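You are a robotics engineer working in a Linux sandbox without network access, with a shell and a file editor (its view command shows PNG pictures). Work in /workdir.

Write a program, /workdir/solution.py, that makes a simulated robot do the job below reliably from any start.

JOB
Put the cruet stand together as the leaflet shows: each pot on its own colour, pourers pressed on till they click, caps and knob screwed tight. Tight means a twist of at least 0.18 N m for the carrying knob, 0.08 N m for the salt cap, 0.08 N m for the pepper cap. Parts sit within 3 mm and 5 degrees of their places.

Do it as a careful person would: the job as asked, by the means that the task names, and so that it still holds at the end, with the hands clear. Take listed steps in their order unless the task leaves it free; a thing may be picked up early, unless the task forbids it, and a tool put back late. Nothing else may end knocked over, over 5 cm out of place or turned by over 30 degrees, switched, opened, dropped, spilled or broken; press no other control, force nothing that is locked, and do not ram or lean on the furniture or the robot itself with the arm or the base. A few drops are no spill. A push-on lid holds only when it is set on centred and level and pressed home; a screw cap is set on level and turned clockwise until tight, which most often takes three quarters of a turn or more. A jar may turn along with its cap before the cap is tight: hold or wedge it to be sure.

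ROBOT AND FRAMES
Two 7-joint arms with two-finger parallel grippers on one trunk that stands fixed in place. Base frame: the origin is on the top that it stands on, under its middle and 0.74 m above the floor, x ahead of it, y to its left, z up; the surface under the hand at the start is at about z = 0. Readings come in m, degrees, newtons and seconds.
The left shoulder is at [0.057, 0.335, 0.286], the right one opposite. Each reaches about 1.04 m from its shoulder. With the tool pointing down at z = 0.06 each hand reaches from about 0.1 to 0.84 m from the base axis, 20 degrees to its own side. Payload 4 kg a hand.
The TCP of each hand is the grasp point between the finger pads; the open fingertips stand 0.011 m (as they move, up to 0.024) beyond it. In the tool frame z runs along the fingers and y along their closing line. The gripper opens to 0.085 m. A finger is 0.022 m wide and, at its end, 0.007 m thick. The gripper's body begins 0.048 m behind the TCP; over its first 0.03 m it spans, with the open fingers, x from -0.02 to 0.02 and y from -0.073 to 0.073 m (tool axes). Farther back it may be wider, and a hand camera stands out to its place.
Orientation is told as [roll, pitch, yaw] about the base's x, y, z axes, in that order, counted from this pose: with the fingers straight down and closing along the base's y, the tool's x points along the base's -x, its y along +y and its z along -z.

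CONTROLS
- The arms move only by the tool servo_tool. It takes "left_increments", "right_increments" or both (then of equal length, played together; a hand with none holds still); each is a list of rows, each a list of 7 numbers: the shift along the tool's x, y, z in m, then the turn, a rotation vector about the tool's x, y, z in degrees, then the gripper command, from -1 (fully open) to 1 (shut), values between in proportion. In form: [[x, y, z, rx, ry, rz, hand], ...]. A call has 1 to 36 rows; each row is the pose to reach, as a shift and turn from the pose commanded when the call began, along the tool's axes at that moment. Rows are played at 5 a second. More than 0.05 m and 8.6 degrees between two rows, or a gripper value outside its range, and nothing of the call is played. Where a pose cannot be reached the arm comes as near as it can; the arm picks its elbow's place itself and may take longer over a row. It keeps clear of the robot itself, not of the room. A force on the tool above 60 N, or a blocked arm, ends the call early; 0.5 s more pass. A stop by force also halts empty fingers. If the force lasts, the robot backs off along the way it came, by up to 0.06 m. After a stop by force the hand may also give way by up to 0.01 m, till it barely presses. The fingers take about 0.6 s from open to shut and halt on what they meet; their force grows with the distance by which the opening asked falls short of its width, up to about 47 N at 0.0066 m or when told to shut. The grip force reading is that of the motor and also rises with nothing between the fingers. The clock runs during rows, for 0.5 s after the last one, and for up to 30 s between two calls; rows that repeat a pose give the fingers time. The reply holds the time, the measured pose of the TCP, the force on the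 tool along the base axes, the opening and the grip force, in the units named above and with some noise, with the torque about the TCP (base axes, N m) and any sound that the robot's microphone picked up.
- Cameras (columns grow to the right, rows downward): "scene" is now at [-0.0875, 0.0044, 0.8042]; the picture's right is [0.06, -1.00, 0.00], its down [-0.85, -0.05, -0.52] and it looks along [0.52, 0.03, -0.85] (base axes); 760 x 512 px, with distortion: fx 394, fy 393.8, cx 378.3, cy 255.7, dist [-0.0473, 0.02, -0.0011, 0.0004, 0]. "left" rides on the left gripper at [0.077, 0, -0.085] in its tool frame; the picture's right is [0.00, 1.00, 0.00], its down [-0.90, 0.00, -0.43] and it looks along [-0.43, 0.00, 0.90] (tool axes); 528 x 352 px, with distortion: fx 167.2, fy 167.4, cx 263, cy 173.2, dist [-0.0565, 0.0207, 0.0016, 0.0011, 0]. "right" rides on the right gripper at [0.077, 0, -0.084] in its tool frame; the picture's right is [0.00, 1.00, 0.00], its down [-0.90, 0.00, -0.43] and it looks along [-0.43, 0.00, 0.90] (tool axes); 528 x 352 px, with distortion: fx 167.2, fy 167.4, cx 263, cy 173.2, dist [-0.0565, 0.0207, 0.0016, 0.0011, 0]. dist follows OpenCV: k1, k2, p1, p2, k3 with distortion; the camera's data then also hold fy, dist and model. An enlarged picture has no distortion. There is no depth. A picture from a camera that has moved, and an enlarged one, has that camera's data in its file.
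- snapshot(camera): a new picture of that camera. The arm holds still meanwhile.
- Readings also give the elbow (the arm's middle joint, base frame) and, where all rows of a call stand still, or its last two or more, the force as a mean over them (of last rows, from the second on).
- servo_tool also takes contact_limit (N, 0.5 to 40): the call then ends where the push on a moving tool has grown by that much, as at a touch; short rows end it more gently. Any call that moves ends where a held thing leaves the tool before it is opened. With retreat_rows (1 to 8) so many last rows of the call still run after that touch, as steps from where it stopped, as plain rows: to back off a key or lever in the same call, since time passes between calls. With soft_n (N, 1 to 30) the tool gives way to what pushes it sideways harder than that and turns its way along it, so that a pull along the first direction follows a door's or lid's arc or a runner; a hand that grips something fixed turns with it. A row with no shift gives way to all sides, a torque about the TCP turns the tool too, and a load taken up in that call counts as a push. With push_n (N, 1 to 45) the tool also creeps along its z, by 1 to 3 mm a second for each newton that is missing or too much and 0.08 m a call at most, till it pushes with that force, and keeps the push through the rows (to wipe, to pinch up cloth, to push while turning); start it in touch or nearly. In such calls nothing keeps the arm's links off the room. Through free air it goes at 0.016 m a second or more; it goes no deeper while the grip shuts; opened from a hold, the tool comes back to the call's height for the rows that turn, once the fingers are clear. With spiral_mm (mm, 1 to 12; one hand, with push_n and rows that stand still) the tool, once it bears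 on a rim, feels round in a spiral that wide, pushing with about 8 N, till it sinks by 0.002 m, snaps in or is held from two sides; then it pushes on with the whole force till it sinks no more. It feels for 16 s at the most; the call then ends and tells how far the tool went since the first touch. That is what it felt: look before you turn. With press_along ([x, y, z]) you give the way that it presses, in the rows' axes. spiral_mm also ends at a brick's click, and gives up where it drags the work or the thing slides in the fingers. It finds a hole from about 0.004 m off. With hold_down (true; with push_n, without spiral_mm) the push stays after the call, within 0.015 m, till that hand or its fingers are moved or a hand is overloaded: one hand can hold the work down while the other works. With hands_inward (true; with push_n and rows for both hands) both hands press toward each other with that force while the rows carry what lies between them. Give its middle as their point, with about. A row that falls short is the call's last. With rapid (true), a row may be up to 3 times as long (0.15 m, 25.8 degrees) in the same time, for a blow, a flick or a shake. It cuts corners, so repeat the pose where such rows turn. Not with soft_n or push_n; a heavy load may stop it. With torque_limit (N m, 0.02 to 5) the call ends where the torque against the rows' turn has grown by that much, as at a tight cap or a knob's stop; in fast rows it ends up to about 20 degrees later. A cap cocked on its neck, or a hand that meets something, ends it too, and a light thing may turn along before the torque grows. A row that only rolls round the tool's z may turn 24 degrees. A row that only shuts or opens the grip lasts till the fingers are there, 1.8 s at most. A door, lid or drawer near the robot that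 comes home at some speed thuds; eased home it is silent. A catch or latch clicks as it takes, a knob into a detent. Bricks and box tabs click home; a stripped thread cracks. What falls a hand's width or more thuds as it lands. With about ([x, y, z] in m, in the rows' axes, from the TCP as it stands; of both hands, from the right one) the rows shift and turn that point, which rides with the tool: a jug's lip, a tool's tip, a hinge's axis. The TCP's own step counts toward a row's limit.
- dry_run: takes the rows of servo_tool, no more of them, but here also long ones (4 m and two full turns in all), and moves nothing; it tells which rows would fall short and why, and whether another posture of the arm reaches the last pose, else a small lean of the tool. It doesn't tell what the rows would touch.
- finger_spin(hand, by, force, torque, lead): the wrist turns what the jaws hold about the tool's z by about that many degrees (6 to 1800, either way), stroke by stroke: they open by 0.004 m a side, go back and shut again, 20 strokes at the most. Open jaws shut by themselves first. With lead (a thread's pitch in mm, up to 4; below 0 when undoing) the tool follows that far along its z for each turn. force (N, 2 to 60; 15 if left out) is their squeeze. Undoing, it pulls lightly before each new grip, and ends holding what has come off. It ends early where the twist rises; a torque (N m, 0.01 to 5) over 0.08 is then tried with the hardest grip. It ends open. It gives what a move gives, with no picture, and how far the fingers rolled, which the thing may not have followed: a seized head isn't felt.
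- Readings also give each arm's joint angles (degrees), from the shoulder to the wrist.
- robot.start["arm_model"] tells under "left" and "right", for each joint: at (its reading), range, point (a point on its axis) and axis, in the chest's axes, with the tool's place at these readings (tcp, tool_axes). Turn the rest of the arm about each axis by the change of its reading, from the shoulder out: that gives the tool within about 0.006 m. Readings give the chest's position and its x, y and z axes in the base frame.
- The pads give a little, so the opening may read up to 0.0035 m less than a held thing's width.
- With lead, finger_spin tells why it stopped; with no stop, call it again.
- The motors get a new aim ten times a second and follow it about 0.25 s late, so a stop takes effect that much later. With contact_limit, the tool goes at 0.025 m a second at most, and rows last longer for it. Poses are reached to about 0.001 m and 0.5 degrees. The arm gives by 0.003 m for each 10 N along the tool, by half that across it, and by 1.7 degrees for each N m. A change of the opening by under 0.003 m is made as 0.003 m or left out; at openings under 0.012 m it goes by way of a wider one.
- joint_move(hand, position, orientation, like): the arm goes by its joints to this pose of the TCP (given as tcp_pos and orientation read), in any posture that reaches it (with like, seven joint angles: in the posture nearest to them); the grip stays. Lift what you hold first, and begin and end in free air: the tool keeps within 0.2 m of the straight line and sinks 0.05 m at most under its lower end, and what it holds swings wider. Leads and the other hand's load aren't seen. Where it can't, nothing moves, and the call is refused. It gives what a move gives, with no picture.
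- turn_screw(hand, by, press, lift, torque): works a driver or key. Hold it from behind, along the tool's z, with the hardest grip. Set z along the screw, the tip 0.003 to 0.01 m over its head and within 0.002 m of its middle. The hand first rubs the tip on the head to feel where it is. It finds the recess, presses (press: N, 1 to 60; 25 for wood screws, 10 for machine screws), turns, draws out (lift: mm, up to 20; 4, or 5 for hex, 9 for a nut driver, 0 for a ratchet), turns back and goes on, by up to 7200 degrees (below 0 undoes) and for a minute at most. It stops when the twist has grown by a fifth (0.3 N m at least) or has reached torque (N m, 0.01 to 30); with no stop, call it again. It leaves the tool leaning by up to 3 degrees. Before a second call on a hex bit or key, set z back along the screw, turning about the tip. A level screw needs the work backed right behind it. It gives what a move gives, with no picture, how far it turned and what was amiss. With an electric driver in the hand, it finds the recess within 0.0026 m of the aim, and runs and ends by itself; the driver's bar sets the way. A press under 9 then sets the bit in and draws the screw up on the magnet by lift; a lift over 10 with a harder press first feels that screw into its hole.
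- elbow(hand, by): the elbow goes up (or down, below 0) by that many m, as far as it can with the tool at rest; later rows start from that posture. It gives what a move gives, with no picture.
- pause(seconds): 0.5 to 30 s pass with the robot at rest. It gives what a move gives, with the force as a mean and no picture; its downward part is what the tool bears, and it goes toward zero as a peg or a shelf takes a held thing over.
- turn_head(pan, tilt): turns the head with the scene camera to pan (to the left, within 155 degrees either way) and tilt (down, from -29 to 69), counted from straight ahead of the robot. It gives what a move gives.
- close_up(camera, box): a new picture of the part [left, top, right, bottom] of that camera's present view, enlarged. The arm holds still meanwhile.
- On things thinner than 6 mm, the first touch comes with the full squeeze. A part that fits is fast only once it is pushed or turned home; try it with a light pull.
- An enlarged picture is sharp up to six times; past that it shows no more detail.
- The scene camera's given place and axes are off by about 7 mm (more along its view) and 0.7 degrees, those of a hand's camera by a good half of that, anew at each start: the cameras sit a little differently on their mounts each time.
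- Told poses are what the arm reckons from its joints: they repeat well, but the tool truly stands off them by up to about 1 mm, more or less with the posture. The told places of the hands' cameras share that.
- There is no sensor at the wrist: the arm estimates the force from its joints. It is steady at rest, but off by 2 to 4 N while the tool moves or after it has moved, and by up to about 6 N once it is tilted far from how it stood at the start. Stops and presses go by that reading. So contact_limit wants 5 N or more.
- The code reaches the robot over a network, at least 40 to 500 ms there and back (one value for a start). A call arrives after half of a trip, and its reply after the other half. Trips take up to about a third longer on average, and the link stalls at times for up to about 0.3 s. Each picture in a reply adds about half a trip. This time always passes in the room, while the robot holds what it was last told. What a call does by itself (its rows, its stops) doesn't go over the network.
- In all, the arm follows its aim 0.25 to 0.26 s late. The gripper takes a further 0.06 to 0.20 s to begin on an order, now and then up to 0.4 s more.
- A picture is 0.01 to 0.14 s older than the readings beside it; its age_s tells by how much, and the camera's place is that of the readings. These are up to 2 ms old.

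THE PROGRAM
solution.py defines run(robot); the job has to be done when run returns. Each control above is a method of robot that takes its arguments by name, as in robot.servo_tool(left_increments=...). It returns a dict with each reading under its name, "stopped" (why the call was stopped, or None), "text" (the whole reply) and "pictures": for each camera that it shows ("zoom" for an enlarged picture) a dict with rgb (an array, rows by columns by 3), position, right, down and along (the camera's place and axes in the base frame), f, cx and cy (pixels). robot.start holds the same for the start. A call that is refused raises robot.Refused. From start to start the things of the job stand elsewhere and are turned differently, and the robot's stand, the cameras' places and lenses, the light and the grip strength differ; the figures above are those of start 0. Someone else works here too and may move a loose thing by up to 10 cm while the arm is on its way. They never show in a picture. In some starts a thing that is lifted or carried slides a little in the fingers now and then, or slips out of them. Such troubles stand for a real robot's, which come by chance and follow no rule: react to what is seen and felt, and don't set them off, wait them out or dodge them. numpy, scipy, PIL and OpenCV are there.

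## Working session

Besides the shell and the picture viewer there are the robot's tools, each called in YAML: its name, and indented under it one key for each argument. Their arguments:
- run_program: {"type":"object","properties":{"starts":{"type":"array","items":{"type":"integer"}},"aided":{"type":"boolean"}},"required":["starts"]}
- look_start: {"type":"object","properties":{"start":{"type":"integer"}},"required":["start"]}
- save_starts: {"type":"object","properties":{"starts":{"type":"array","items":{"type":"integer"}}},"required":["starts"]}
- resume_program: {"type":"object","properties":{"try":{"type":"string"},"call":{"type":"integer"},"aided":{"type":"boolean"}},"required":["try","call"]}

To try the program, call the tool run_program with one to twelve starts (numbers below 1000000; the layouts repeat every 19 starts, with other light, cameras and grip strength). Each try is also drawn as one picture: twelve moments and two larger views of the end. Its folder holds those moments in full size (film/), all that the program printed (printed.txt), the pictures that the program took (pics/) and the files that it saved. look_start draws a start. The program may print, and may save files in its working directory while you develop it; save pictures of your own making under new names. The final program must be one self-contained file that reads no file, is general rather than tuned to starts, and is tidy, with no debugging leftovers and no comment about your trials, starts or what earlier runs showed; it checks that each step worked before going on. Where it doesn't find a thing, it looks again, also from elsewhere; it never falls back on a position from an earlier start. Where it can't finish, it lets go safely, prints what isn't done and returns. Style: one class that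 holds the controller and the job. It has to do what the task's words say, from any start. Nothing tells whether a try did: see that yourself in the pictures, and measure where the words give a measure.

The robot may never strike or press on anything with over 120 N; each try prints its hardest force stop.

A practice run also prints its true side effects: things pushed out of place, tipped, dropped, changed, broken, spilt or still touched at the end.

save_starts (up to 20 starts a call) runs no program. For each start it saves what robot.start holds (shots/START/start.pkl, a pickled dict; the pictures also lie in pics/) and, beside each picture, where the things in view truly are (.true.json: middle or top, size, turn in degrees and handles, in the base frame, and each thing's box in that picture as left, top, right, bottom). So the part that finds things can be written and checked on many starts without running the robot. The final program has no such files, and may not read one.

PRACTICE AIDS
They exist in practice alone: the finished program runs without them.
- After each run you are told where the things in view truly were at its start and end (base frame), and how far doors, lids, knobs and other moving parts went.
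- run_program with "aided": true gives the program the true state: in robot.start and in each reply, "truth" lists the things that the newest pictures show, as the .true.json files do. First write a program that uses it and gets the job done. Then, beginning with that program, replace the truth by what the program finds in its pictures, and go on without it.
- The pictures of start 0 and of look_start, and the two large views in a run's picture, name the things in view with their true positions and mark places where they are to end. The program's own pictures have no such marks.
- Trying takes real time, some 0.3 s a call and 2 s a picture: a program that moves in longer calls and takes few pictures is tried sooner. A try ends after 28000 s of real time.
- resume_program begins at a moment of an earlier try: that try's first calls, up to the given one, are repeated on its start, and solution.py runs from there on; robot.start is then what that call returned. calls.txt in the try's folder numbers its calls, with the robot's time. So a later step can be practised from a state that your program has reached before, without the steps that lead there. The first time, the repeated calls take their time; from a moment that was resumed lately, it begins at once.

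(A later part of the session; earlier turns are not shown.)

```bash
cd /workdir; sed -n 921,1368p solution.py
```

```text
    # ---------------------------------------------------------------- handling

    def held_place(self):
        position, axes = self.tool(self.held.hand)
        return position + axes @ self.held.hold

    def look_from_above(self, hand, name):
        """Look straight down on a part, note where it and its neighbours are now, and return the view."""
        for aside in (0, 40, -40):
            place = self.loose[name]
            bearing = self.bearing(hand, place)
            outward = np.degrees(np.arctan2(*(place - self.stand)[1::-1]))
            heading = np.clip(nearest_angle(outward + aside, bearing), bearing - 115, bearing + 115)
            self.travel(hand, np.r_[place[:2] - turn(heading)[:2, 0] * 0.06, 0.22, heading, 0])
            wide = self.look(hand, box_around(place, 0.15, 0, 0.05))
            for other in STEPS[len(self.done) + 1:]:
                if np.linalg.norm(self.loose.get(other, place)[:2] - place[:2]) < 0.2:
                    pose, support = self.spot(wide, other, np.r_[place[:2], FLOORS[1]], 0.14)
                    if support > 0.5:
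                        self.loose[other] = pose
            view = self.look_at(hand, name, place, 0.02)
            pose, _ = self.spot(view, name, place, 0.015)
            if pose is not None:
                self.loose[name], self.rims = pose, self.rims_near(wide, pose)
                return view
            del self.loose[name]
            self.false_leads.append(place)
            self.loose |= self.search(wide, [name], place[:3], 0.14)[0] or self.find([name], FLOORS[1])
        del self.loose[name]
        raise RuntimeError(f"the {name} is not seen from above")

    def pick(self, name):
        """Take a loose part."""
        shape = PARTS[name].kind
        hand = self.plan(name)[0]
        above = self.look_from_above(hand, name)
        if self.plan(name)[0] != hand:
            hand = self.plan(name)[0]
            above = self.look_from_above(hand, name)
        if shape is CAP and self.shows_mouth(above, self.loose[name]):
            self.loose["overturned " + name] = self.loose.pop(name)
            raise RuntimeError(f"the {name} lies upside down")
        _, lean, heading, slide = self.plan(name)
        hold, place = self.hold(shape, lean), self.loose[name]
        self.tried.append((slid(place, slide), heading))
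        self.openings[hand] = shape.width + (0.02 if shape is PLATE else 0.012)
        hover = self.hand_pose(slid(place, slide), heading, lean, hold)
        hover[2] += shape.profile[-1, 1] - shape.grip + 0.02
        self.travel(hand, np.r_[hover[:2], max(hover[2], OVER_PARTS + 0.025), hover[3:]])
        if self.lower(hand, hover) > 0.004:
            raise RuntimeError(f"something is in the way over the {name}")
        beside = self.look_at(hand, name, place)
        found, _ = self.fit([above, beside], name, place, [0.003, 0.003, 0.004, *shape.play[1:]], (12, 6, 3, 2))
        found[2] = FLOORS[np.abs(FLOORS - found[2]).argmin()] if found[2] < 0.008 else found[2]
        found, support = self.fit([beside], name, found, [0.002, 0.002, 0, 0, 0, shape.play[3]], (4, 2))
        if support < SURE or np.linalg.norm(found[:2] - place[:2]) > 0.004:
            raise RuntimeError(f"the {name} is not where it was")
        heading += found[5] - place[5]
        self.loose[name] = found
        goal = self.hand_pose(slid(found, slide), heading, lean, hold)
        self.move(hand, goal + np.r_[0, 0, hover[2] - goal[2] - 0.008, 0, 0])
        if shape.lying:
            goal = self.roll_clear(hand, name, goal)
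        if self.lower(hand, goal) > 0.0045:
            raise RuntimeError(f"the fingers do not get down beside the {name}")
        if not self.holds(self.grip(hand, 0), shape):
            self.grip(hand, shape.width + 0.012)
            raise RuntimeError(f"the fingers do not shut on the {name} alone")
        position, axes = self.tool(hand)
        found = self.loose.pop(name)
        self.held = SimpleNamespace(
            name=name, hand=hand, hold=axes.T @ (found[:3] - position) * [1, 0, 1], lean=self.pose(hand)[4],
            source=found, heading=heading, facing=nearest_angle(heading - found[5], 90))
        if shape is SLEEVE:
            self.pegs.append((PEG, found[:3]))
        elif not shape.lying:
            self.clearings.append(found)

    def roll_clear(self, hand, name, goal):
        """Roll a fallen part, between the open fingers, away from a rim that they would land on.

        Returns the hand's goal, shifted with the part.
        """
        place, across = self.loose[name], turn(goal[3])[:, 1]
        away = sum(across @ (place[:3] - rim) for _, rim in self.rims)
        lift = np.r_[0, 0, RIM.profile[-1, 1] + 0.0015 - place[2] - PARTS[name].kind.grip, 0, 0]
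        if lift[2] < 0 or abs(away) < 0.3:
            return goal
        shift = 0.018 * np.sign(away) * across
        self.lower(hand, goal + lift)
        self.lower(hand, goal + lift + np.r_[shift, 0, 0])
        self.loose[name] = place + np.r_[shift, 0, 0, 0]
        return goal + np.r_[shift, 0, 0]

    def hand_over(self, name):
        """Tip a fallen part's top toward the other hand, which takes it from there as if it stood upright."""
        held, shape = self.held, PARTS[name].kind
        giver, (taker,) = held.hand, set(SIDES) - {held.hand}
        form = PARTS[held.name].kind
        base, forward = form.base, -1 if form.lying and held.facing > 90 else 1
        slant = (base[4] + held.source[4]) / 2
        offset = (placed(held.source, base[None])[0][0] - held.source[:3]) @ tool_axes(held.heading, held.lean)
        self.travel(giver, np.r_[MEETING, -90 * SIDES[giver] * forward, held.lean - slant * forward], 0.08)
        underside = self.held_place() + self.tool(giver)[1] @ offset
        lean = min(shape.leans, key=lambda lean: self.rate_headings(taker, name, self.seat(name), lean, True)[1].min())
        tipped = Rotation.from_euler("x", slant * SIDES[giver], degrees=True).as_matrix()
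        axes = tipped @ tool_axes(0, lean)
        roll, pitch, yaw = Rotation.from_matrix(axes * [-1, 1, -1]).as_euler("xyz", degrees=True)
        goal = np.r_[underside - axes @ self.hold(shape, lean), nearest_angle(yaw + 180, 0), -pitch, roll]
        clear = goal + np.r_[tipped @ UP * (shape.profile[-1, 1] - shape.grip + 0.02), 0, 0, 0]
        self.openings[taker] = shape.width + 0.02
        self.move(taker, clear + np.r_[tipped @ UP * 0.04, 0, 0, 0], clear)
        if self.lower(taker, goal, 8) > 0.003 or not self.holds(self.grip(taker, 0), shape):
            self.grip(taker, shape.width + 0.02)
            self.move(taker, clear)
            raise RuntimeError(f"the {taker} hand does not get hold of the {name}")
        source = min(self.clearings, key=lambda place: np.linalg.norm(place[:3] - self.shoulders[taker]))
        self.held = SimpleNamespace(name=name, hand=taker, hold=self.hold(shape, lean), lean=lean,
                                    source=source * [1, 1, 1, 0, 0, 0], heading=self.bearing(taker, source))
        self.grip(giver, form.width + 0.012)
        self.move(giver, self.pose(giver) - np.r_[0.07 * self.tool(giver)[1][:, 2], 0, 0])

    @staticmethod
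    def holds(opening, shape):
        return -0.004 < opening - shape.width < 0.0014

    def see_held(self):
        """Make sure that the part is in the hand, and allow for it if it has slid down or tipped there."""
        held, shape = self.held, PARTS[self.held.name].kind
        if not self.holds(self.readings[held.hand + "_grip_width"], shape):
            raise RuntimeError(f"the {held.name} is not in the fingers")
        heading, lean = self.pose(held.hand)[3:]
        back = -1 if shape is PLATE and held.facing > 90 else 1
        pose = np.r_[self.held_place(), 0, back * (lean - held.lean), heading + 90 * (1 - back)]
        view = self.look_at(held.hand, held.name, pose, 0.015)
        sliding, tipping = [0.0002, 0.0002, 0.003, 0, 0, shape is PLATE], [0.003, 0.003, 0.003, 0, 4, shape is PLATE]
        fits = [self.fit([view], held.name, pose - [0, 0, drop, 0, 0, 0], sliding, (8, 4, 2))
                for drop in (0, 0.004, 0.008, 0.012)]
        found, support = max(fits, key=lambda fit: fit[1] + 0.15 * (abs(fit[0][2] - pose[2]) < 0.0025))
        tipped, better = self.fit([view], held.name, pose, tipping, (20, 12, 6, 3, 2))
        if better > max(FOUND, support + 0.2) and abs(tipped[4] - pose[4]) > 6:
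            found = tipped
        elif support < SURE or pose[2] - found[2] < 0.0025:
            return
        held.hold = held.hold + self.tool(held.hand)[1].T @ (found - pose)[:3] * [1, 0, 1]
        held.lean += back * (pose[4] - found[4])

    def aim(self, name):
        """Where the held part has to come down: over its hole, or over the part that takes it."""
        hand, onto = self.held.hand, PARTS[name].onto
        if PARTS[name].kind is SLEEVE:
            view = self.look(hand, box_around(self.stand, 0.012, 0.09, 0.16))
            pose, support = self.fit([view], "post", self.stand, [0.001, 0.001, 0, 0, 0, 0], (8, 4, 2))
        elif onto:
            view = self.look_at(hand, onto, self.seat(onto))
            pose, support = self.fit([view], onto, self.seat(onto), [0.001, 0.001, 0, 0, 0, 0], (6, 3, 2))
        else:
            return self.seat(name)[:2]
        near = support > SURE and np.linalg.norm(pose[:2] - self.seat(name)[:2]) < 0.0025
        return pose[:2] if near else self.seat(name)[:2]

    def bring(self, name):
        """Carry the held part over its seat, and return the hand's pose with the part set on."""
        held, shape = self.held, PARTS[name].kind
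        hand, camera = held.hand, "scene" if shape is PLATE else held.hand

        def over(place, height):
            return self.hand_pose(np.r_[place[:2], height], heading, held.lean, held.hold)

        for _ in range(4):
            headings, cost = self.rate_headings(hand, name, self.seat(name), held.lean, True)
            heading = headings[int(held.facing > 90) if shape is PLATE else cost.argmin()]
            goal = over(self.seat(name), OVER_STAND)
            self.travel(hand, goal, goal[2] - OVER_STAND)
            self.see_held()
            if self.track_stand(camera):
                continue
            if shape is PLATE:
                heading = nearest_angle(self.stand[5] + 180 * (held.facing > 90), heading)
            elif shape.meets < 0.14:
                self.move(hand, over(self.seat(name), OVER_STAND - 0.003))
                if self.lower(hand, over(self.seat(name), shape.meets + 0.025), 8) > 0.004:
                    raise RuntimeError(f"something is in the way of the {name}")
                self.see_held()
                if self.track_stand(camera):
                    continue
            place = self.aim(name)
            for height in (0.014, 0.008, 0.004):
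                self.follow(hand, [over(place, shape.meets + height)], step=0.004, contact_limit=8)
            return over(place, shape.rests)
        raise RuntimeError("the stand does not stay in one place")

    def insert(self, name):
        """Lower the held part onto its seat, feeling for the way in where it bears on a rim."""
        hand, shape = self.held.hand, PARTS[name].kind
        slack = min((shape.meets - shape.rests) / 2, 0.012)
        for spiral in (3, 4, 6):
            goal = self.bring(name)
            self.lower(hand, goal - [0, 0, slack + 0.001, 0, 0])
            if self.pose(hand)[2] - goal[2] > slack:
                self.play(hand, [self.pose(hand)] * 8, push_n=10, spiral_mm=spiral)
                self.lower(hand, np.r_[self.pose(hand)[:2], goal[2] - slack - 0.001, goal[3:]], 8)
            if self.pose(hand)[2] - goal[2] <= slack:
                self.held = None
                self.set_on.append(name)
                self.grip(hand, shape.width + (0.02 if shape is PLATE else 0.008))
                if shape is PLATE:
                    self.move(hand, self.pose(hand) - np.r_[0.05 * self.tool(hand)[1][:, 2], 0, 0])
                return self.withdraw(hand)
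        raise RuntimeError(f"the {name} does not go onto its seat")

    def withdraw(self, hand):
        """Take the open hand up and clear of the stand."""
        pose = self.pose(hand)
        raised = np.r_[pose[:2], max(pose[2] + 0.03, OVER_STAND + 0.028), pose[3:]]
        self.move(hand, self.within_reach(hand, raised, pose[2]))

    def put_back(self):
        """Set the held part down where it was taken from, and let go."""
        held = self.held
        if self.readings[held.hand + "_grip_width"] > PARTS[held.name].kind.width - 0.006:
            goal = self.hand_pose(held.source, held.heading, held.lean, held.hold)
            if np.linalg.norm(self.held_place()[:2] - held.source[:2]) > 0.01:
                self.travel(held.hand, goal + [0, 0, OVER_PARTS, 0, 0], goal[2] - held.source[2])
            self.lower(held.hand, goal - [0, 0, 0.008, 0, 0])
            self.loose[held.name] = held.source
        self.held = None
        self.grip(held.hand, PARTS[held.name].kind.width + 0.012)

    # --------------------------------------------------------------- fastening

    def come_onto(self, name, opening, height, sweep=0):
        """Bring an empty hand down to a part on the stand, as if to hold it with its underside at that height.

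        The hand is left room to turn by so many degrees to either side.
        """
        shape, options, steps = PARTS[name].kind, [], 2 * sweep // 5 + 1
        for hand in SIDES:
            for lean in shape.leans:
                headings, cost = self.rate_headings(hand, name, self.seat(name), lean, True)
                cost = np.convolve(cost, np.ones(steps) / steps, "valid") + 0.2 * (self.pose(hand)[2] > 0.3)
                options.append((cost.min(), hand, lean, headings[cost.argmin() + steps // 2]))
        _, hand, lean, heading = min(options)

        def over(level):
            return self.hand_pose(np.r_[self.seat(name)[:2], level], heading, lean, self.hold(shape, lean))

        self.openings[hand] = opening
        self.travel(hand, over(OVER_STAND + 0.005))
        if self.track_stand(hand):
            raise RuntimeError("the stand has been moved")
        self.move(hand, over(OVER_STAND))
        if self.lower(hand, over(height)) > 0.003:
            raise RuntimeError(f"the fingers do not get down to the {name}")
        return hand, heading, lean

    def missing(self, name):
        """The error for a part that turns out not to be on the stand."""
        self.set_on.remove(name)
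        return RuntimeError(f"the {name} is not on its seat")

    def twist(self, hand, name):
        """The torque on the tool about a part's axis."""
        lever = self.tool(hand)[0] - self.seat(name)[:3]
        return self.readings[hand + "_wrist_torque"][2] + np.cross(lever, self.readings[hand + "_force"])[2]

    def screw_knob(self, name):
        """Spin the knob down its thread, then measure a last twist by the step in the torque on letting go."""
        opening = KNOB.width + 0.01
        hand, _, _ = self.come_onto(name, opening, KNOB.rests - 0.002)
        if self.grip(hand, 0) < KNOB.width - 0.008:
            raise self.missing(name)
        for _ in range(5):
            reply = self.call("finger_spin", hand=hand, by=720, force=20, torque=KNOB_TWIST, lead=1.0)
            if "rose to the torque" in reply["text"]:
                break
        self.call("finger_spin", hand=hand, by=60, force=20, torque=0.45)
        for roll in (1, 1.3, 1.6, 2, 2.5, 3, 4, 6):
            self.grip(hand, 0)
            self.call("servo_tool", **{hand + "_increments": [[0, 0, 0, 0, 0, roll, 1]]})
            loaded = self.twist(hand, name)
            self.grip(hand, opening)
            if loaded - self.twist(hand, name) >= KNOB_TWIST:
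                return
        raise RuntimeError(f"the {name} does not get tight")

    def press_pourer(self, name):
        """Press on the pourer's shoulder, with the fingertips on both sides of its spout, till it clicks."""
        hand, _, _ = self.come_onto(name, 0.012, POURER.rests + 0.02)
        if self.lower(hand, self.pose(hand) - [0, 0, 0.012, 0, 0]) < 0.002:
            raise self.missing(name)
        self.clicked = False
        for push in (20, 30, 40, 45, 45):
            if not self.clicked and self.readings[hand + "_grip_width"] < 0.016:
                self.play(hand, [self.pose(hand)] * 8, push_n=push)
        self.follow(hand, [self.pose(hand) + [0, 0, 0.03, 0, 0]])
        if not self.clicked:
            raise RuntimeError(f"the {name} does not click")

    def feel_top(self, hand, above):
        """The height of the TCP at which the shut fingertips, coming down from that pose, meet something."""
        self.move(hand, np.r_[self.pose(hand)[:2], above[2], self.pose(hand)[3:]], above)
        self.grip(hand, 0)
        self.lower(hand, above - [0, 0, 0.03, 0, 0])
        top = self.pose(hand)[2]
        self.move(hand, above)
        self.grip(hand, CAP.width + 0.01)
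        return top

    def stroke(self, hand, name, arc, push):
        """Grip a cap and turn it along the arc, pressing its shaker onto the foot so that it cannot spin freely.

        Returns the least twist that was reached, which is what ebbs from the wrist's torque right afterwards.
        """
        self.move(hand, arc[0])
        self.grip(hand, 0)
        self.play(hand, [self.pose(hand)] * 3 + arc[1:], push_n=push)
        twist = self.twist(hand, name)
        self.call("pause", seconds=1)
        twist -= self.twist(hand, name)
        gripped = self.holds(self.readings[hand + "_grip_width"], CAP)
        self.grip(hand, CAP.width + 0.006)
        self.follow(hand, [pose + [0, 0, GIVE * push, 0, 0] for pose in arc[::-1]])
        return twist * gripped

    def screw_cap(self, name):
        """Turn the cap till it sinks no more and takes a firm twist."""
        hand, heading, lean = self.come_onto(name, CAP.width + 0.01, CAP.rests + 0.022, CAP_SWEEP)
        seat, hold, angles = self.seat(name), self.hold(CAP, lean), np.linspace(CAP_SWEEP, -CAP_SWEEP, 11)

        def at(height, angle=0):
            return np.r_[self.hand_pose(seat, heading + angle, lean, hold)[:2], height, heading + angle, lean]

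        top, push = self.feel_top(hand, at(self.pose(hand)[2])), 20
        for _ in range(10):
            if top < CAP.seat + 0.037:
                raise self.missing(name)
            arcs = [[at(top - CAP_DEPTH - 0.0003 * stroke, angle) for angle in angles]
                    for stroke in range(3 if push == 20 else 2)]
            twist = max(self.stroke(hand, name, arc, push) for arc in arcs)
            sunk = top - self.feel_top(hand, at(top + 0.008))
            top -= sunk
            self.run_down += sunk
            if push > 20 and sunk < 0.0003 and twist >= CAP_TWIST:
                break
            push = 20 if sunk > 0.0007 and twist < CAP_TWIST else min(push + 8, 36)
        else:
            raise RuntimeError(f"the {name} does not get tight")
        if self.run_down < 0.001:
            raise RuntimeError(f"the {name} does not run down its thread")

    # --------------------------------------------------------------------- job

    def on_seat(self, name):
        """Whether a part is seen on its seat, from where the nearer hand is or from some other side."""
        hand = min(SIDES, key=lambda side: np.linalg.norm((self.pose(side) - self.stand[:5])[:2]))
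        self.withdraw(hand)
        for wound in (None, 0, -80, 80):
            if wound is not None:
                heading = self.bearing(hand, self.stand) + wound
                self.travel(hand, np.r_[self.seat(name)[:2] - 0.03 * turn(heading)[:2, 0], 0.23, heading, 0])
            with suppress(RuntimeError):
                self.track_stand(hand)
                seat = self.seat(name)
                pose, support = self.fit([self.look_at(hand, name, seat)], name, seat, [0.002, 0.002, 0, 0, 0, 0])
                if support > SURE and np.linalg.norm(pose[:2] - seat[:2]) < 0.003:
                    return True
        return False

    def locate(self, name):
        """Look for a part about the table and, failing that, on its seat, onto which it may have dropped.

        After a setback it may also have fallen over.
        """
        try:
            self.loose |= self.find([name, *FALLEN[name]] if self.setbacks else [name], FLOORS[1])
        except RuntimeError:
            self.set_on.append(name)
            if not self.on_seat(name):
                self.set_on.remove(name)
                raise

    def mount(self, name):
        """Bring a part to its seat, unless it is there, and make it fast."""
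        forms = {name, *FALLEN[name]}
        if name not in self.set_on and not forms & set(self.loose):
            self.locate(name)
        for form in forms & set(self.loose):
            self.pick(form)
            if form != name:
                self.hand_over(name)
            self.insert(name)
        for shape, fasten in ((KNOB, self.screw_knob), (POURER, self.press_pourer), (CAP, self.screw_cap)):
            if PARTS[name].kind is shape:
                fasten(name)
        if not self.on_seat(name):
            raise self.missing(name)

    def let_go(self):
        if self.held:
            self.put_back()
        for hand in SIDES:
            if self.pose(hand)[2] < OVER_STAND:
                self.grip(hand, max(self.openings[hand], self.readings[hand + "_grip_width"] + 0.004))
                self.withdraw(hand)

    def persist(self, step, *arguments):
        """Do a step, and begin it anew, with empty hands, where it goes wrong."""
        for self.setbacks in range(TRIES):
            try:
                self.let_go()
                return step(*arguments)
            except RuntimeError as trouble:
                if self.setbacks == TRIES - 1:
                    raise
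                print(f"{trouble}: trying again")

    def assemble(self):
        self.take_posture()
        self.call("turn_head", pan=0, tilt=60)
        self.lenses["scene"] = self.call("snapshot", camera="scene")["pictures"]["scene"]
        for hand in SIDES:
            self.persist(self.calibrate_with, hand)
        self.survey()
        for name in STEPS:
            self.false_leads, self.tried, self.rims, self.run_down = [], [], [], 0
            self.persist(self.mount, name)
            self.done.append(name)
            print(f"{name}: in place")

    def run(self):
        try:
            self.assemble()
        except RuntimeError as trouble:
            print(f"giving up: {trouble}")
        try:
            self.let_go()
            for hand in SIDES:
                self.park(hand)
        except RuntimeError as trouble:
            print(f"while clearing the hands: {trouble}")
        left = [name for name in STEPS if name not in self.done]
        print("not done: " + ", ".join(left) if left else "the cruet stand is complete")


def run(robot):
    CruetStand(robot).run()
```

run_program:
  starts: [201,202,203,204,205,206,207,208,209,210]

```text
start 201: the program ran to its end; ended at 1764 s after 727 calls; force stops 0; side effects: none; picture: runs/035_start201/film.png
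truly, at the start (base frame, m): cruet stand foot middle [0.506, 0.083, 0.079], turned 84.0 degrees; holder plate middle [0.437, -0.19, 0.012], turned 90.0 degrees; handle sleeve middle [0.4, 0.4, 0.054], turned 90.0 degrees; oil cruet middle [0.553, -0.252, 0.059], turned 90.0 degrees; vinegar cruet middle [0.553, -0.128, 0.059], turned 90.0 degrees; salt shaker middle [0.47, 0.26, 0.034], turned 90.0 degrees; pepper shaker middle [0.47, 0.33, 0.034], turned 90.0 degrees; piri-piri bottle middle [0.4, 0.26, 0.047], turned 90.0 degrees; toothpick pot middle [0.4, 0.33, 0.041], turned 90.0 degrees; carrying knob middle [0.485, 0.394, 0.019], turned -114.0 degrees; oil pourer middle [0.613, -0.218, 0.023], turned 90.0 degrees; vinegar pourer middle [0.613, -0.162, 0.023], turned 90.0 degrees; salt cap middle [0.545, 0.26, 0.011], turned 90.0 degrees; pepper cap middle [0.533, 0.314, 0.011], turned -14.0 degrees; shaker tray middle [0.505, 0.33, 0.013], turned 90.0 degrees; cruet stand leaflet middle [0.172, 0.032, 0.133], turned 92.0 degrees
truly, at the end (base frame, m): cruet stand foot middle [0.506, 0.082, 0.079], turned 84.0 degrees; holder plate middle [0.507, 0.082, 0.038], turned 83.0 degrees; handle sleeve middle [0.506, 0.082, 0.096], turned 46.0 degrees; oil cruet middle [0.47, 0.041, 0.061], turned 123.0 degrees; vinegar cruet middle [0.481, 0.132, 0.061], turned 160.0 degrees; salt shaker middle [0.54, 0.052, 0.036], turned 13.0 degrees; pepper shaker middle [0.546, 0.105, 0.036], turned -111.0 degrees; piri-piri bottle middle [0.534, -0.001, 0.049], turned 56.0 degrees; toothpick pot middle [0.552, 0.157, 0.043], turned 145.0 degrees; carrying knob middle [0.506, 0.082, 0.161], turned 158.0 degrees; oil pourer middle [0.47, 0.041, 0.125], turned 102.0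 degrees; vinegar pourer middle [0.481, 0.132, 0.125], turned 178.0 degrees; salt cap middle [0.54, 0.052, 0.065], turned 97.0 degrees; pepper cap middle [0.546, 0.105, 0.065], turned 147.0 degrees; shaker tray middle [0.505, 0.33, 0.013], turned 90.0 degrees; cruet tray middle [0.505, -0.19, 0.006], turned 90.0 degrees
holder plate: in place
handle sleeve: in place
carrying knob: in place
oil cruet: in place
vinegar cruet: in place
oil pourer: in place
vinegar pourer: in place
salt shaker: in place
pepper shaker: in place
the salt cap is not where it was: trying again
salt cap: in place
pepper cap: in place
piri-piri bottle: in place
toothpick pot: in place
the cruet stand is complete

start 202: the program ran to its end; ended at 1701 s after 705 calls; force stops 0; side effects: none; picture: runs/035_start202/film.png
truly, at the start (base frame, m): cruet stand foot middle [0.485, 0.016, 0.079], turned 79.0 degrees; holder plate middle [0.437, -0.24, 0.012], turned 90.0 degrees; handle sleeve middle [0.397, 0.349, 0.054], turned 89.0 degrees; oil cruet middle [0.553, -0.302, 0.059], turned 90.0 degrees; vinegar cruet middle [0.553, -0.178, 0.059], turned 90.0 degrees; salt shaker middle [0.466, 0.208, 0.034], turned 89.0 degrees; pepper shaker middle [0.486, 0.294, 0.034], turned 125.0 degrees; piri-piri bottle middle [0.396, 0.209, 0.047], turned 89.0 degrees; toothpick pot middle [0.397, 0.279, 0.041], turned 89.0 degrees; carrying knob middle [0.48, 0.359, 0.019], turned 124.0 degrees; oil pourer middle [0.613, -0.268, 0.023], turned 90.0 degrees; vinegar pourer middle [0.613, -0.212, 0.023], turned 90.0 degrees; salt cap middle [0.562, 0.228, 0.011], turned 102.0 degrees; pepper cap middle [0.542, 0.277, 0.011], turned 89.0 degrees; cruet tray middle [0.505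, -0.24, 0.006], turned 90.0 degrees; cruet stand leaflet middle [0.198, -0.003, 0.133], turned 92.0 degrees
truly, at the end (base frame, m): cruet stand foot middle [0.486, 0.016, 0.079], turned 79.0 degrees; holder plate middle [0.486, 0.017, 0.038], turned 79.0 degrees; handle sleeve middle [0.485, 0.016, 0.096], turned 50.0 degrees; oil cruet middle [0.445, -0.022, 0.061], turned 126.0 degrees; vinegar cruet middle [0.462, 0.068, 0.061], turned 163.0 degrees; salt shaker middle [0.517, -0.016, 0.036], turned -154.0 degrees; pepper shaker middle [0.527, 0.037, 0.036], turned -81.0 degrees; piri-piri bottle middle [0.505, -0.069, 0.049], turned 53.0 degrees; toothpick pot middle [0.536, 0.088, 0.043], turned 152.0 degrees; carrying knob middle [0.486, 0.016, 0.161], turned -19.0 degrees; oil pourer middle [0.445, -0.022, 0.125], turned 101.0 degrees; vinegar pourer middle [0.462, 0.068, 0.125], turned 169.0 degrees; salt cap middle [0.517, -0.016, 0.065], turned -145.0 degrees; pepper cap middle [0.527, 0.037, 0.065], turned -117.0 degrees; shaker tray middle [0.501, 0.278, 0.013], turned 89.0 degrees; cruet tray middle [0.505, -0.24, 0.006], turned 90.0 degrees
holder plate: in place
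handle sleeve: in place
carrying knob: in place
oil cruet: in place
vinegar cruet: in place
oil pourer: in place
vinegar pourer: in place
salt shaker: in place
pepper shaker: in place
salt cap: in place
pepper cap: in place
piri-piri bottle: in place
toothpick pot: in place
the cruet stand is complete

start 203: the program ran to its end; ended at 1630 s after 721 calls; force stops 0; side effects: none; picture: runs/035_start203/film.png
truly, at the start (base frame, m): cruet stand foot middle [0.512, -0.03, 0.079], turned 85.0 degrees; holder plate middle [0.437, -0.29, 0.012], turned 90.0 degrees; handle sleeve middle [0.391, 0.299, 0.054], turned 92.0 degrees; oil cruet middle [0.553, -0.352, 0.059], turned 90.0 degrees; vinegar cruet middle [0.553, -0.228, 0.059], turned 90.0 degrees; salt shaker middle [0.467, 0.162, 0.034], turned 92.0 degrees; pepper shaker middle [0.464, 0.232, 0.034], turned 92.0 degrees; piri-piri bottle middle [0.397, 0.16, 0.047], turned 92.0 degrees; toothpick pot middle [0.394, 0.23, 0.041], turned 92.0 degrees; carrying knob middle [0.498, 0.291, 0.019], turned 3.0 degrees; oil pourer middle [0.613, -0.318, 0.023], turned 90.0 degrees; vinegar pourer middle [0.613, -0.262, 0.023], turned 90.0 degrees; salt cap middle [0.581, 0.158, 0.011], turned 41.0 degrees; pepper cap middle [0.539, 0.236, 0.011], turned 92.0 degrees; shaker tray middle [0.499, 0.234, 0.013], turned 92.0 degrees; cruet tray middle [0.505, -0.29, 0.006], turned 90.0 degrees
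truly, at the end (base frame, m): cruet stand foot middle [0.51, -0.032, 0.079], turned 84.0 degrees; holder plate middle [0.51, -0.032, 0.038], turned 84.0 degrees; handle sleeve middle [0.51, -0.032, 0.096], turned 60.0 degrees; oil cruet middle [0.473, -0.074, 0.061], turned 131.0 degrees; vinegar cruet middle [0.482, 0.017, 0.061], turned 173.0 degrees; salt shaker middle [0.542, -0.061, 0.036], turned -110.0 degrees; pepper shaker middle [0.549, -0.009, 0.036], turned -110.0 degrees; piri-piri bottle middle [0.538, -0.115, 0.049], turned -35.0 degrees; toothpick pot middle [0.554, 0.043, 0.043], turned 165.0 degrees; carrying knob middle [0.51, -0.032, 0.161], turned -75.0 degrees; oil pourer middle [0.473, -0.074, 0.125], turned 91.0 degrees; vinegar pourer middle [0.482, 0.017, 0.125], turned 176.0 degrees; salt cap middle [0.542, -0.061, 0.065], turned -109.0 degrees; pepper cap middle [0.549, -0.009, 0.065], turned -112.0 degrees; cruet tray middle [0.505, -0.29, 0.006], turned 90.0 degrees; shaker tray middle [0.499, 0.234, 0.013], turned 92.0 degrees
holder plate: in place
handle sleeve: in place
carrying knob: in place
oil cruet: in place
vinegar cruet: in place
oil pourer: in place
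vinegar pourer: in place
salt shaker: in place
pepper shaker: in place
salt cap: in place
pepper cap: in place
piri-piri bottle: in place
toothpick pot: in place
the cruet stand is complete

start 204: the program ran to its end; ended at 1792 s after 725 calls; force stops 0; side effects: none; picture: runs/035_start204/film.png
truly, at the start (base frame, m): cruet stand foot middle [0.487, -0.087, 0.079], turned 93.0 degrees; holder plate middle [0.437, -0.34, 0.012], turned 90.0 degrees; handle sleeve middle [0.393, 0.251, 0.054], turned 90.0 degrees; oil cruet middle [0.553, -0.402, 0.059], turned 90.0 degrees; vinegar cruet middle [0.553, -0.278, 0.059], turned 90.0 degrees; salt shaker middle [0.462, 0.111, 0.034], turned 90.0 degrees; pepper shaker middle [0.462, 0.181, 0.034], turned 90.0 degrees; piri-piri bottle middle [0.392, 0.111, 0.047], turned 90.0 degrees; toothpick pot middle [0.392, 0.181, 0.041], turned 90.0 degrees; carrying knob middle [0.463, 0.251, 0.019], turned 90.0 degrees; oil pourer middle [0.613, -0.368, 0.023], turned 90.0 degrees; vinegar pourer middle [0.613, -0.312, 0.023], turned 90.0 degrees; salt cap middle [0.562, 0.132, 0.011], turned 7.0 degrees; pepper cap middle [0.522, 0.23, 0.011], turned -97.0 degrees; shaker tray middle [0.497, 0.181, 0.013], turned 90.0 degrees; cruet tray middle [0.505, -0.34, 0.006], turned 90.0 degrees
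truly, at the end (base frame, m): cruet stand foot middle [0.487, -0.088, 0.079], turned 93.0 degrees; holder plate middle [0.487, -0.088, 0.038], turned 93.0 degrees; handle sleeve middle [0.488, -0.088, 0.096], turned 70.0 degrees; oil cruet middle [0.458, -0.135, 0.061], turned 139.0 degrees; vinegar cruet middle [0.454, -0.043, 0.061], turned 55.0 degrees; salt shaker middle [0.525, -0.112, 0.036], turned -166.0 degrees; pepper shaker middle [0.522, -0.06, 0.036], turned -86.0 degrees; piri-piri bottle middle [0.527, -0.165, 0.049], turned -24.0 degrees; toothpick pot middle [0.519, -0.007, 0.043], turned 102.0 degrees; carrying knob middle [0.487, -0.088, 0.161], turned 86.0 degrees; oil pourer middle [0.458, -0.135, 0.125], turned 101.0 degrees; vinegar pourer middle [0.454, -0.043, 0.125], turned 65.0 degrees; salt cap middle [0.525, -0.112, 0.065], turned 168.0 degrees; pepper cap middle [0.522, -0.06, 0.065], turned 77.0 degrees; cruet tray middle [0.505, -0.34, 0.006], turned 90.0 degrees; shaker tray middle [0.497, 0.181, 0.013], turned 90.0 degrees
holder plate: in place
handle sleeve: in place
carrying knob: in place
oil cruet: in place
vinegar cruet: in place
oil pourer: in place
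vinegar pourer: in place
salt shaker: in place
pepper shaker: in place
salt cap: in place
pepper cap: in place
piri-piri bottle: in place
toothpick pot: in place
the cruet stand is complete

start 205: the program ran to its end; ended at 1629 s after 734 calls; force stops 0; side effects: none; picture: runs/035_start205/film.png
truly, at the start (base frame, m): cruet stand foot middle [0.429, -0.039, 0.079], turned 127.0 degrees; holder plate middle [0.585, -0.249, 0.012], turned 135.0 degrees; handle sleeve middle [0.141, 0.141, 0.054], turned 135.0 degrees; oil cruet middle [0.711, -0.211, 0.059], turned 135.0 degrees; vinegar cruet middle [0.623, -0.123, 0.059], turned 135.0 degrees; salt shaker middle [0.29, 0.092, 0.034], turned 135.0 degrees; pepper shaker middle [0.24, 0.142, 0.034], turned 135.0 degrees; piri-piri bottle middle [0.24, 0.043, 0.047], turned 135.0 degrees; toothpick pot middle [0.191, 0.092, 0.041], turned 135.0 degrees; carrying knob middle [0.192, 0.181, 0.019], turned -139.0 degrees; oil pourer middle [0.729, -0.145, 0.023], turned 135.0 degrees; vinegar pourer middle [0.689, -0.105, 0.023], turned 135.0 degrees; salt cap middle [0.343, 0.145, 0.011], turned 135.0 degrees; pepper cap middle [0.308, 0.188, 0.011], turned -137.0 degrees; cruet stand leaflet middle [0.226, -0.21, 0.133], turned 139.0 degrees; cruet tray middle [0.633, -0.201, 0.006], turned 135.0 degrees
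truly, at the end (base frame, m): cruet stand foot middle [0.429, -0.039, 0.079], turned 127.0 degrees; holder plate middle [0.429, -0.039, 0.038], turned 127.0 degrees; handle sleeve middle [0.428, -0.039, 0.096], turned 96.0 degrees; oil cruet middle [0.43, -0.094, 0.061], turned -168.0 degrees; vinegar cruet middle [0.377, -0.022, 0.061], turned 120.0 degrees; salt shaker middle [0.476, -0.039, 0.036], turned -65.0 degrees; pepper shaker middle [0.442, 0.006, 0.036], turned -106.0 degrees; piri-piri bottle middle [0.505, -0.081, 0.049], turned 162.0 degrees; toothpick pot middle [0.41, 0.047, 0.043], turned 164.0 degrees; carrying knob middle [0.429, -0.039, 0.161], turned 126.0 degrees; oil pourer middle [0.43, -0.094, 0.125], turned -177.0 degrees; vinegar pourer middle [0.377, -0.022, 0.125], turned 105.0 degrees; salt cap middle [0.476, -0.039, 0.065], turned 88.0 degrees; pepper cap middle [0.442, 0.006, 0.065], turned -59.0 degrees; cruet stand leaflet middle [0.226, -0.21, 0.133], turned 139.0 degrees
holder plate: in place
handle sleeve: in place
carrying knob: in place
oil cruet: in place
vinegar cruet: in place
oil pourer: in place
vinegar pourer: in place
salt shaker: in place
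pepper shaker: in place
salt cap: in place
pepper cap: in place
piri-piri bottle: in place
toothpick pot: in place
the cruet stand is complete

start 206: the program ran to its end; ended at 1656 s after 767 calls; force stops 0; side effects: none; picture: runs/035_start206/film.png
truly, at the start (base frame, m): cruet stand foot middle [0.433, -0.037, 0.079], turned 127.0 degrees; holder plate middle [0.585, -0.249, 0.012], turned 135.0 degrees; handle sleeve middle [0.137, 0.173, 0.054], turned 126.0 degrees; oil cruet middle [0.711, -0.211, 0.059], turned 135.0 degrees; vinegar cruet middle [0.623, -0.123, 0.059], turned 135.0 degrees; salt shaker middle [0.276, 0.101, 0.034], turned 126.0 degrees; pepper shaker middle [0.235, 0.158, 0.034], turned 126.0 degrees; piri-piri bottle middle [0.22, 0.06, 0.047], turned 126.0 degrees; toothpick pot middle [0.178, 0.117, 0.041], turned 126.0 degrees; carrying knob middle [0.218, 0.226, 0.019], turned -92.0 degrees; oil pourer middle [0.729, -0.145, 0.023], turned 135.0 degrees; vinegar pourer middle [0.689, -0.105, 0.023], turned 135.0 degrees; salt cap middle [0.369, 0.148, 0.011], turned -64.0 degrees; pepper cap middle [0.311, 0.18, 0.011], turned 161.0 degrees; shaker tray middle [0.263, 0.179, 0.013], turned 126.0 degrees; cruet stand leaflet middle [0.27, -0.256, 0.133], turned 129.0 degrees
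truly, at the end (base frame, m): cruet stand foot middle [0.431, -0.037, 0.079], turned 116.0 degrees; holder plate middle [0.431, -0.038, 0.038], turned 116.0 degrees; handle sleeve middle [0.431, -0.037, 0.096], turned 72.0 degrees; oil cruet middle [0.423, -0.092, 0.061], turned -171.0 degrees; vinegar cruet middle [0.382, -0.009, 0.061], turned 110.0 degrees; salt shaker middle [0.476, -0.046, 0.036], turned 122.0 degrees; pepper shaker middle [0.451, 0.004, 0.036], turned -92.0 degrees; piri-piri bottle middle [0.499, -0.093, 0.049], turned 149.0 degrees; toothpick pot middle [0.427, 0.05, 0.043], turned 143.0 degrees; carrying knob middle [0.431, -0.037, 0.161], turned -174.0 degrees; oil pourer middle [0.423, -0.092, 0.125], turned 171.0 degrees; vinegar pourer middle [0.382, -0.009, 0.125], turned 89.0 degrees; salt cap middle [0.476, -0.046, 0.065], turned 102.0 degrees; pepper cap middle [0.451, 0.004, 0.065], turned -27.0 degrees; cruet stand leaflet middle [0.27, -0.256, 0.133], turned 129.0 degrees
holder plate: in place
handle sleeve: in place
carrying knob: in place
oil cruet: in place
vinegar cruet: in place
oil pourer: in place
vinegar pourer: in place
salt shaker: in place
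pepper shaker: in place
salt cap: in place
pepper cap: in place
piri-piri bottle: in place
toothpick pot: in place
the cruet stand is complete

start 207: the program ran to its end; ended at 1816 s after 712 calls; force stops 0; side effects: none; picture: runs/035_start207/film.png
truly, at the start (base frame, m): cruet stand foot middle [0.473, 0.059, 0.079], turned 83.0 degrees; holder plate middle [0.387, -0.19, 0.012], turned 90.0 degrees; handle sleeve middle [0.34, 0.395, 0.054], turned 91.0 degrees; oil cruet middle [0.503, -0.252, 0.059], turned 90.0 degrees; vinegar cruet middle [0.503, -0.128, 0.059], turned 90.0 degrees; salt shaker middle [0.412, 0.256, 0.034], turned 91.0 degrees; pepper shaker middle [0.411, 0.326, 0.034], turned 91.0 degrees; piri-piri bottle middle [0.342, 0.255, 0.047], turned 91.0 degrees; toothpick pot middle [0.341, 0.325, 0.041], turned 91.0 degrees; carrying knob middle [0.457, 0.414, 0.019], turned 14.0 degrees; oil pourer middle [0.563, -0.218, 0.023], turned 90.0 degrees; vinegar pourer middle [0.563, -0.162, 0.023], turned 90.0 degrees; salt cap middle [0.501, 0.264, 0.011], turned -37.0 degrees; pepper cap middle [0.486, 0.327, 0.011], turned 91.0 degrees; cruet stand leaflet middle [0.174, 0.059, 0.133], turned 92.0 degrees; shaker tray middle [0.446, 0.327, 0.013], turned 91.0 degrees
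truly, at the end (base frame, m): cruet stand foot middle [0.474, 0.059, 0.079], turned 83.0 degrees; holder plate middle [0.474, 0.059, 0.038], turned 83.0 degrees; handle sleeve middle [0.474, 0.059, 0.096], turned 32.0 degrees; oil cruet middle [0.437, 0.018, 0.061], turned 122.0 degrees; vinegar cruet middle [0.448, 0.108, 0.061], turned 97.0 degrees; salt shaker middle [0.507, 0.028, 0.036], turned -157.0 degrees; pepper shaker middle [0.514, 0.082, 0.036], turned -108.0 degrees; piri-piri bottle middle [0.5, -0.024, 0.049], turned 52.0 degrees; toothpick pot middle [0.519, 0.134, 0.043], turned 149.0 degrees; carrying knob middle [0.474, 0.059, 0.161], turned -134.0 degrees; oil pourer middle [0.437, 0.018, 0.125], turned 99.0 degrees; vinegar pourer middle [0.448, 0.108, 0.125], turned 171.0 degrees; salt cap middle [0.507, 0.028, 0.065], turned 70.0 degrees; pepper cap middle [0.514, 0.082, 0.065], turned -112.0 degrees; shaker tray middle [0.446, 0.327, 0.013], turned 91.0 degrees; cruet tray middle [0.455, -0.19, 0.006], turned 90.0 degrees
holder plate: in place
handle sleeve: in place
carrying knob: in place
oil cruet: in place
vinegar cruet: in place
oil pourer: in place
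vinegar pourer: in place
salt shaker: in place
pepper shaker: in place
salt cap: in place
pepper cap: in place
piri-piri bottle: in place
toothpick pot: in place
the cruet stand is complete

start 208: the program ran to its end; ended at 2017 s after 753 calls; force stops 0; side effects: none; picture: runs/035_start208/film.png
truly, at the start (base frame, m): cruet stand foot middle [0.478, 0.08, 0.079], turned 93.0 degrees; holder plate middle [0.437, -0.19, 0.012], turned 90.0 degrees; handle sleeve middle [0.4, 0.4, 0.054], turned 90.0 degrees; oil cruet middle [0.553, -0.252, 0.059], turned 90.0 degrees; vinegar cruet middle [0.553, -0.128, 0.059], turned 90.0 degrees; salt shaker middle [0.47, 0.26, 0.034], turned 90.0 degrees; pepper shaker middle [0.47, 0.33, 0.034], turned 90.0 degrees; piri-piri bottle middle [0.4, 0.26, 0.047], turned 90.0 degrees; toothpick pot middle [0.4, 0.33, 0.041], turned 90.0 degrees; carrying knob middle [0.5, 0.412, 0.019], turned -129.0 degrees; oil pourer middle [0.613, -0.218, 0.023], turned 90.0 degrees; vinegar pourer middle [0.613, -0.162, 0.023], turned 90.0 degrees; salt cap middle [0.545, 0.26, 0.011], turned 90.0 degrees; pepper cap middle [0.555, 0.369, 0.011], turned 9.0 degrees; shaker tray middle [0.505, 0.33, 0.013], turned 90.0 degrees; cruet stand leaflet middle [0.196, 0.048, 0.133], turned 98.0 degrees
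truly, at the end (base frame, m): cruet stand foot middle [0.478, 0.079, 0.079], turned 93.0 degrees; holder plate middle [0.478, 0.079, 0.038], turned 92.0 degrees; handle sleeve middle [0.478, 0.079, 0.096], turned 32.0 degrees; oil cruet middle [0.448, 0.032, 0.061], turned 128.0 degrees; vinegar cruet middle [0.445, 0.124, 0.061], turned 172.0 degrees; salt shaker middle [0.516, 0.054, 0.036], turned -4.0 degrees; pepper shaker middle [0.514, 0.109, 0.036], turned 133.0 degrees; piri-piri bottle middle [0.518, 0.001, 0.049], turned 60.0 degrees; toothpick pot middle [0.512, 0.161, 0.043], turned 159.0 degrees; carrying knob middle [0.478, 0.079, 0.161], turned 85.0 degrees; oil pourer middle [0.448, 0.032, 0.125], turned 107.0 degrees; vinegar pourer middle [0.445, 0.124, 0.125], turned -180.0 degrees; salt cap middle [0.516, 0.054, 0.065], turned 44.0 degrees; pepper cap middle [0.514, 0.109, 0.065], turned 46.0 degrees; shaker tray middle [0.505, 0.33, 0.013], turned 90.0 degrees; cruet tray middle [0.505, -0.19, 0.006], turned 90.0 degrees
holder plate: in place
handle sleeve: in place
carrying knob: in place
oil cruet: in place
vinegar cruet: in place
oil pourer: in place
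vinegar pourer: in place
salt shaker: in place
pepper shaker: in place
salt cap: in place
pepper cap: in place
piri-piri bottle: in place
toothpick pot: in place
the cruet stand is complete

start 209: the program ran to its end; ended at 1610 s after 726 calls; force stops 0; side effects: none; picture: runs/035_start209/film.png
truly, at the start (base frame, m): cruet stand foot middle [0.444, -0.025, 0.079], turned 144.0 degrees; holder plate middle [0.585, -0.249, 0.012], turned 135.0 degrees; handle sleeve middle [0.131, 0.137, 0.054], turned 138.0 degrees; oil cruet middle [0.711, -0.211, 0.059], turned 135.0 degrees; vinegar cruet middle [0.623, -0.123, 0.059], turned 135.0 degrees; salt shaker middle [0.282, 0.096, 0.034], turned 138.0 degrees; pepper shaker middle [0.23, 0.143, 0.034], turned 138.0 degrees; piri-piri bottle middle [0.236, 0.044, 0.047], turned 138.0 degrees; toothpick pot middle [0.184, 0.091, 0.041], turned 138.0 degrees; carrying knob middle [0.202, 0.211, 0.019], turned -134.0 degrees; oil pourer middle [0.729, -0.145, 0.023], turned 135.0 degrees; vinegar pourer middle [0.689, -0.105, 0.023], turned 135.0 degrees; salt cap middle [0.359, 0.173, 0.011], turned -104.0 degrees; pepper cap middle [0.28, 0.199, 0.011], turned 138.0 degrees; cruet stand leaflet middle [0.23, -0.218, 0.133], turned 137.0 degrees; cruet tray middle [0.633, -0.201, 0.006], turned 135.0 degrees
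truly, at the end (base frame, m): cruet stand foot middle [0.445, -0.025, 0.079], turned 144.0 degrees; holder plate middle [0.445, -0.025, 0.038], turned 144.0 degrees; handle sleeve middle [0.445, -0.025, 0.096], turned 108.0 degrees; oil cruet middle [0.463, -0.077, 0.061], turned -148.0 degrees; vinegar cruet middle [0.389, -0.023, 0.061], turned 133.0 degrees; salt shaker middle [0.488, -0.01, 0.036], turned -83.0 degrees; pepper shaker middle [0.444, 0.022, 0.036], turned -92.0 degrees; piri-piri bottle middle [0.53, -0.041, 0.049], turned -176.0 degrees; toothpick pot middle [0.402, 0.052, 0.043], turned -177.0 degrees; carrying knob middle [0.445, -0.025, 0.161], turned 156.0 degrees; oil pourer middle [0.463, -0.077, 0.125], turned -161.0 degrees; vinegar pourer middle [0.389, -0.023, 0.125], turned 140.0 degrees; salt cap middle [0.488, -0.01, 0.065], turned 71.0 degrees; pepper cap middle [0.444, 0.022, 0.065], turned -44.0 degrees; cruet stand leaflet middle [0.23, -0.218, 0.133], turned 137.0 degrees
holder plate: in place
handle sleeve: in place
carrying knob: in place
oil cruet: in place
vinegar cruet: in place
oil pourer: in place
the vinegar pourer is not where it was: trying again
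vinegar pourer: in place
salt shaker: in place
pepper shaker: in place
salt cap: in place
pepper cap: in place
piri-piri bottle: in place
toothpick pot: in place
the cruet stand is complete

start 210: the program ran to its end; ended at 1592 s after 701 calls; force stops 0; side effects: none; picture: runs/035_start210/film.png
truly, at the start (base frame, m): cruet stand foot middle [0.511, 0.071, 0.079], turned 104.0 degrees; holder plate middle [0.434, -0.198, 0.012], turned 88.0 degrees; handle sleeve middle [0.4, 0.4, 0.054], turned 90.0 degrees; oil cruet middle [0.548, -0.263, 0.059], turned 88.0 degrees; vinegar cruet middle [0.551, -0.139, 0.059], turned 88.0 degrees; salt shaker middle [0.47, 0.26, 0.034], turned 90.0 degrees; pepper shaker middle [0.507, 0.312, 0.034], turned -171.0 degrees; piri-piri bottle middle [0.4, 0.26, 0.047], turned 90.0 degrees; toothpick pot middle [0.4, 0.33, 0.041], turned 90.0 degrees; carrying knob middle [0.47, 0.4, 0.019], turned 90.0 degrees; oil pourer middle [0.609, -0.231, 0.023], turned 88.0 degrees; vinegar pourer middle [0.61, -0.175, 0.023], turned 88.0 degrees; salt cap middle [0.573, 0.282, 0.011], turned 134.0 degrees; pepper cap middle [0.54, 0.37, 0.011], turned -108.0 degrees; shaker tray middle [0.505, 0.33, 0.013], turned 90.0 degrees; cruet stand leaflet middle [0.188, 0.047, 0.133], turned 81.0 degrees
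truly, at the end (base frame, m): cruet stand foot middle [0.512, 0.071, 0.079], turned 104.0 degrees; holder plate middle [0.512, 0.071, 0.038], turned 104.0 degrees; handle sleeve middle [0.512, 0.071, 0.096], turned 37.0 degrees; oil cruet middle [0.492, 0.019, 0.061], turned 135.0 degrees; vinegar cruet middle [0.47, 0.108, 0.061], turned 49.0 degrees; salt shaker middle [0.554, 0.053, 0.036], turned 10.0 degrees; pepper shaker middle [0.541, 0.105, 0.036], turned 90.0 degrees; piri-piri bottle middle [0.566, 0.002, 0.049], turned 74.0 degrees; toothpick pot middle [0.528, 0.156, 0.043], turned 165.0 degrees; carrying knob middle [0.512, 0.071, 0.161], turned -28.0 degrees; oil pourer middle [0.492, 0.019, 0.125], turned 109.0 degrees; vinegar pourer middle [0.47, 0.108, 0.125], turned 75.0 degrees; salt cap middle [0.554, 0.053, 0.065], turned -88.0 degrees; pepper cap middle [0.541, 0.105, 0.065], turned 147.0 degrees; shaker tray middle [0.505, 0.33, 0.013], turned 90.0 degrees; cruet tray middle [0.502, -0.2, 0.006], turned 88.0 degrees
holder plate: in place
handle sleeve: in place
carrying knob: in place
oil cruet: in place
vinegar cruet: in place
oil pourer: in place
vinegar pourer: in place
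salt shaker: in place
pepper shaker: in place
salt cap: in place
pepper cap: in place
piri-piri bottle: in place
toothpick pot: in place
the cruet stand is complete
```

```bash
cd /workdir; ls runs/035_start206; sed -n 1,40p dev/sum.py; python dev/sum.py 035 2>&1 | head -60
```

```text
calls.txt
film
film.png
pics
printed.txt
solution.py
"""sum.py run [-v]: condensed log; without -v only what is unusual"""
import sys,glob,re,numpy as np
V='-v' in sys.argv
for d in sorted(glob.glob('/workdir/runs/'+sys.argv[1]+'*'),key=lambda d:int(d.split('start')[-1])):
    out=[]; last=None; tw=[]; cur=['calib']; parts=[cur]
    for l in open(d+'/dev.txt'):
        w=l.split()
        if len(w)<3: continue
        if '== mount' in l: cur=['%s@%s'%(w[4][:4]+' '+w[5][:4],w[0])]; parts.append(cur); last=None
        elif w[2]=='plan':
            p='%s%s/%s'%(w[-3][0],w[-2],w[-1])
            if last!=p and V: cur.append(p)
            last=p
        elif w[2]=='fit' and w[3]!='calibrate':
            m=re.search(r'sup (\S+).*err \[(.*?), (.*?)\]',l); k={'pick':'p','match':'t','aim':'a','confirm':'c','on_seat':'c'}.get(w[3],w[3])
            if m:
                err=np.hypot(float(m[2]),float(m[3]))
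                if V or float(m[1])<{'t':.55,'a':.2}.get(k,.35) or err>2.6: cur.append('%s%s(%.1f)@%s'%(k,m[1][1:],err,w[0]))
        elif w[2]=='held':
            m=re.search(r'(\w+) change (\[.*?\]) lean (\S+) sup (\S+) (\S+)(?: true (\[.*?\]) tilt (\S+))?',l); v=eval(m[2]); t=eval(m[6] or '[0,0,0]')
            if V or m[1]=='SLID' or np.linalg.norm(t)>2.8 or float(m[7] or 0)>2: cur.append('%s@%s[%.0f,%.0f/%.0f]%s>%s T[%.0f,%.0f/%s]'%(m[1],w[0],v[0],v[2],float(m[3]),m[4][1:],m[5][1:],t[0],t[2],m[7]))
        elif w[2]=='twist': cur.append('%.0f'%(float(w[3])*100)) if V or abs(float(w[3]))>.045 else cur.append('.')
        elif w[2]=='top': cur.append('|%s|'%w[3][:-1])
        elif w[2]=='!!': cur.append('!!'+' '.join(w[3:] if w[3]=='crash' else w[6:])+'@'+w[0])
        elif w[2]=='.':
            if 'spiral' in l: cur.append('SPIRAL@'+w[0])
            if 'heard' in l and (V or 'snap' not in l): cur.append(re.search(r"heard: ([^']*)",l)[1][:20].upper()+'@'+w[0])
            if 'left the tool' in l and (V or not re.search(r' w 0.01[0-3]',l)): cur.append('LEFT@'+w[0])
            if 'force on the tool' in l and 'TOUCH' not in l: cur.append('FORCE@'+w[0])
    print('##',d.split('/')[-1],('\n' if V else '; ').join(re.sub(r'(\. )+\.?',lambda m:'(%d) '%m[0].count('.'),' '.join(p)) for p in parts if len(p)>1))
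Traceback (most recent call last):
  File "/workdir/dev/sum.py", line 6, in <module>
    for l in open(d+'/dev.txt'):
             ~~~~^^^^^^^^^^^^^^
FileNotFoundError: [Errno 2] No such file or directory: '/workdir/runs/035_start201/dev.txt'
```

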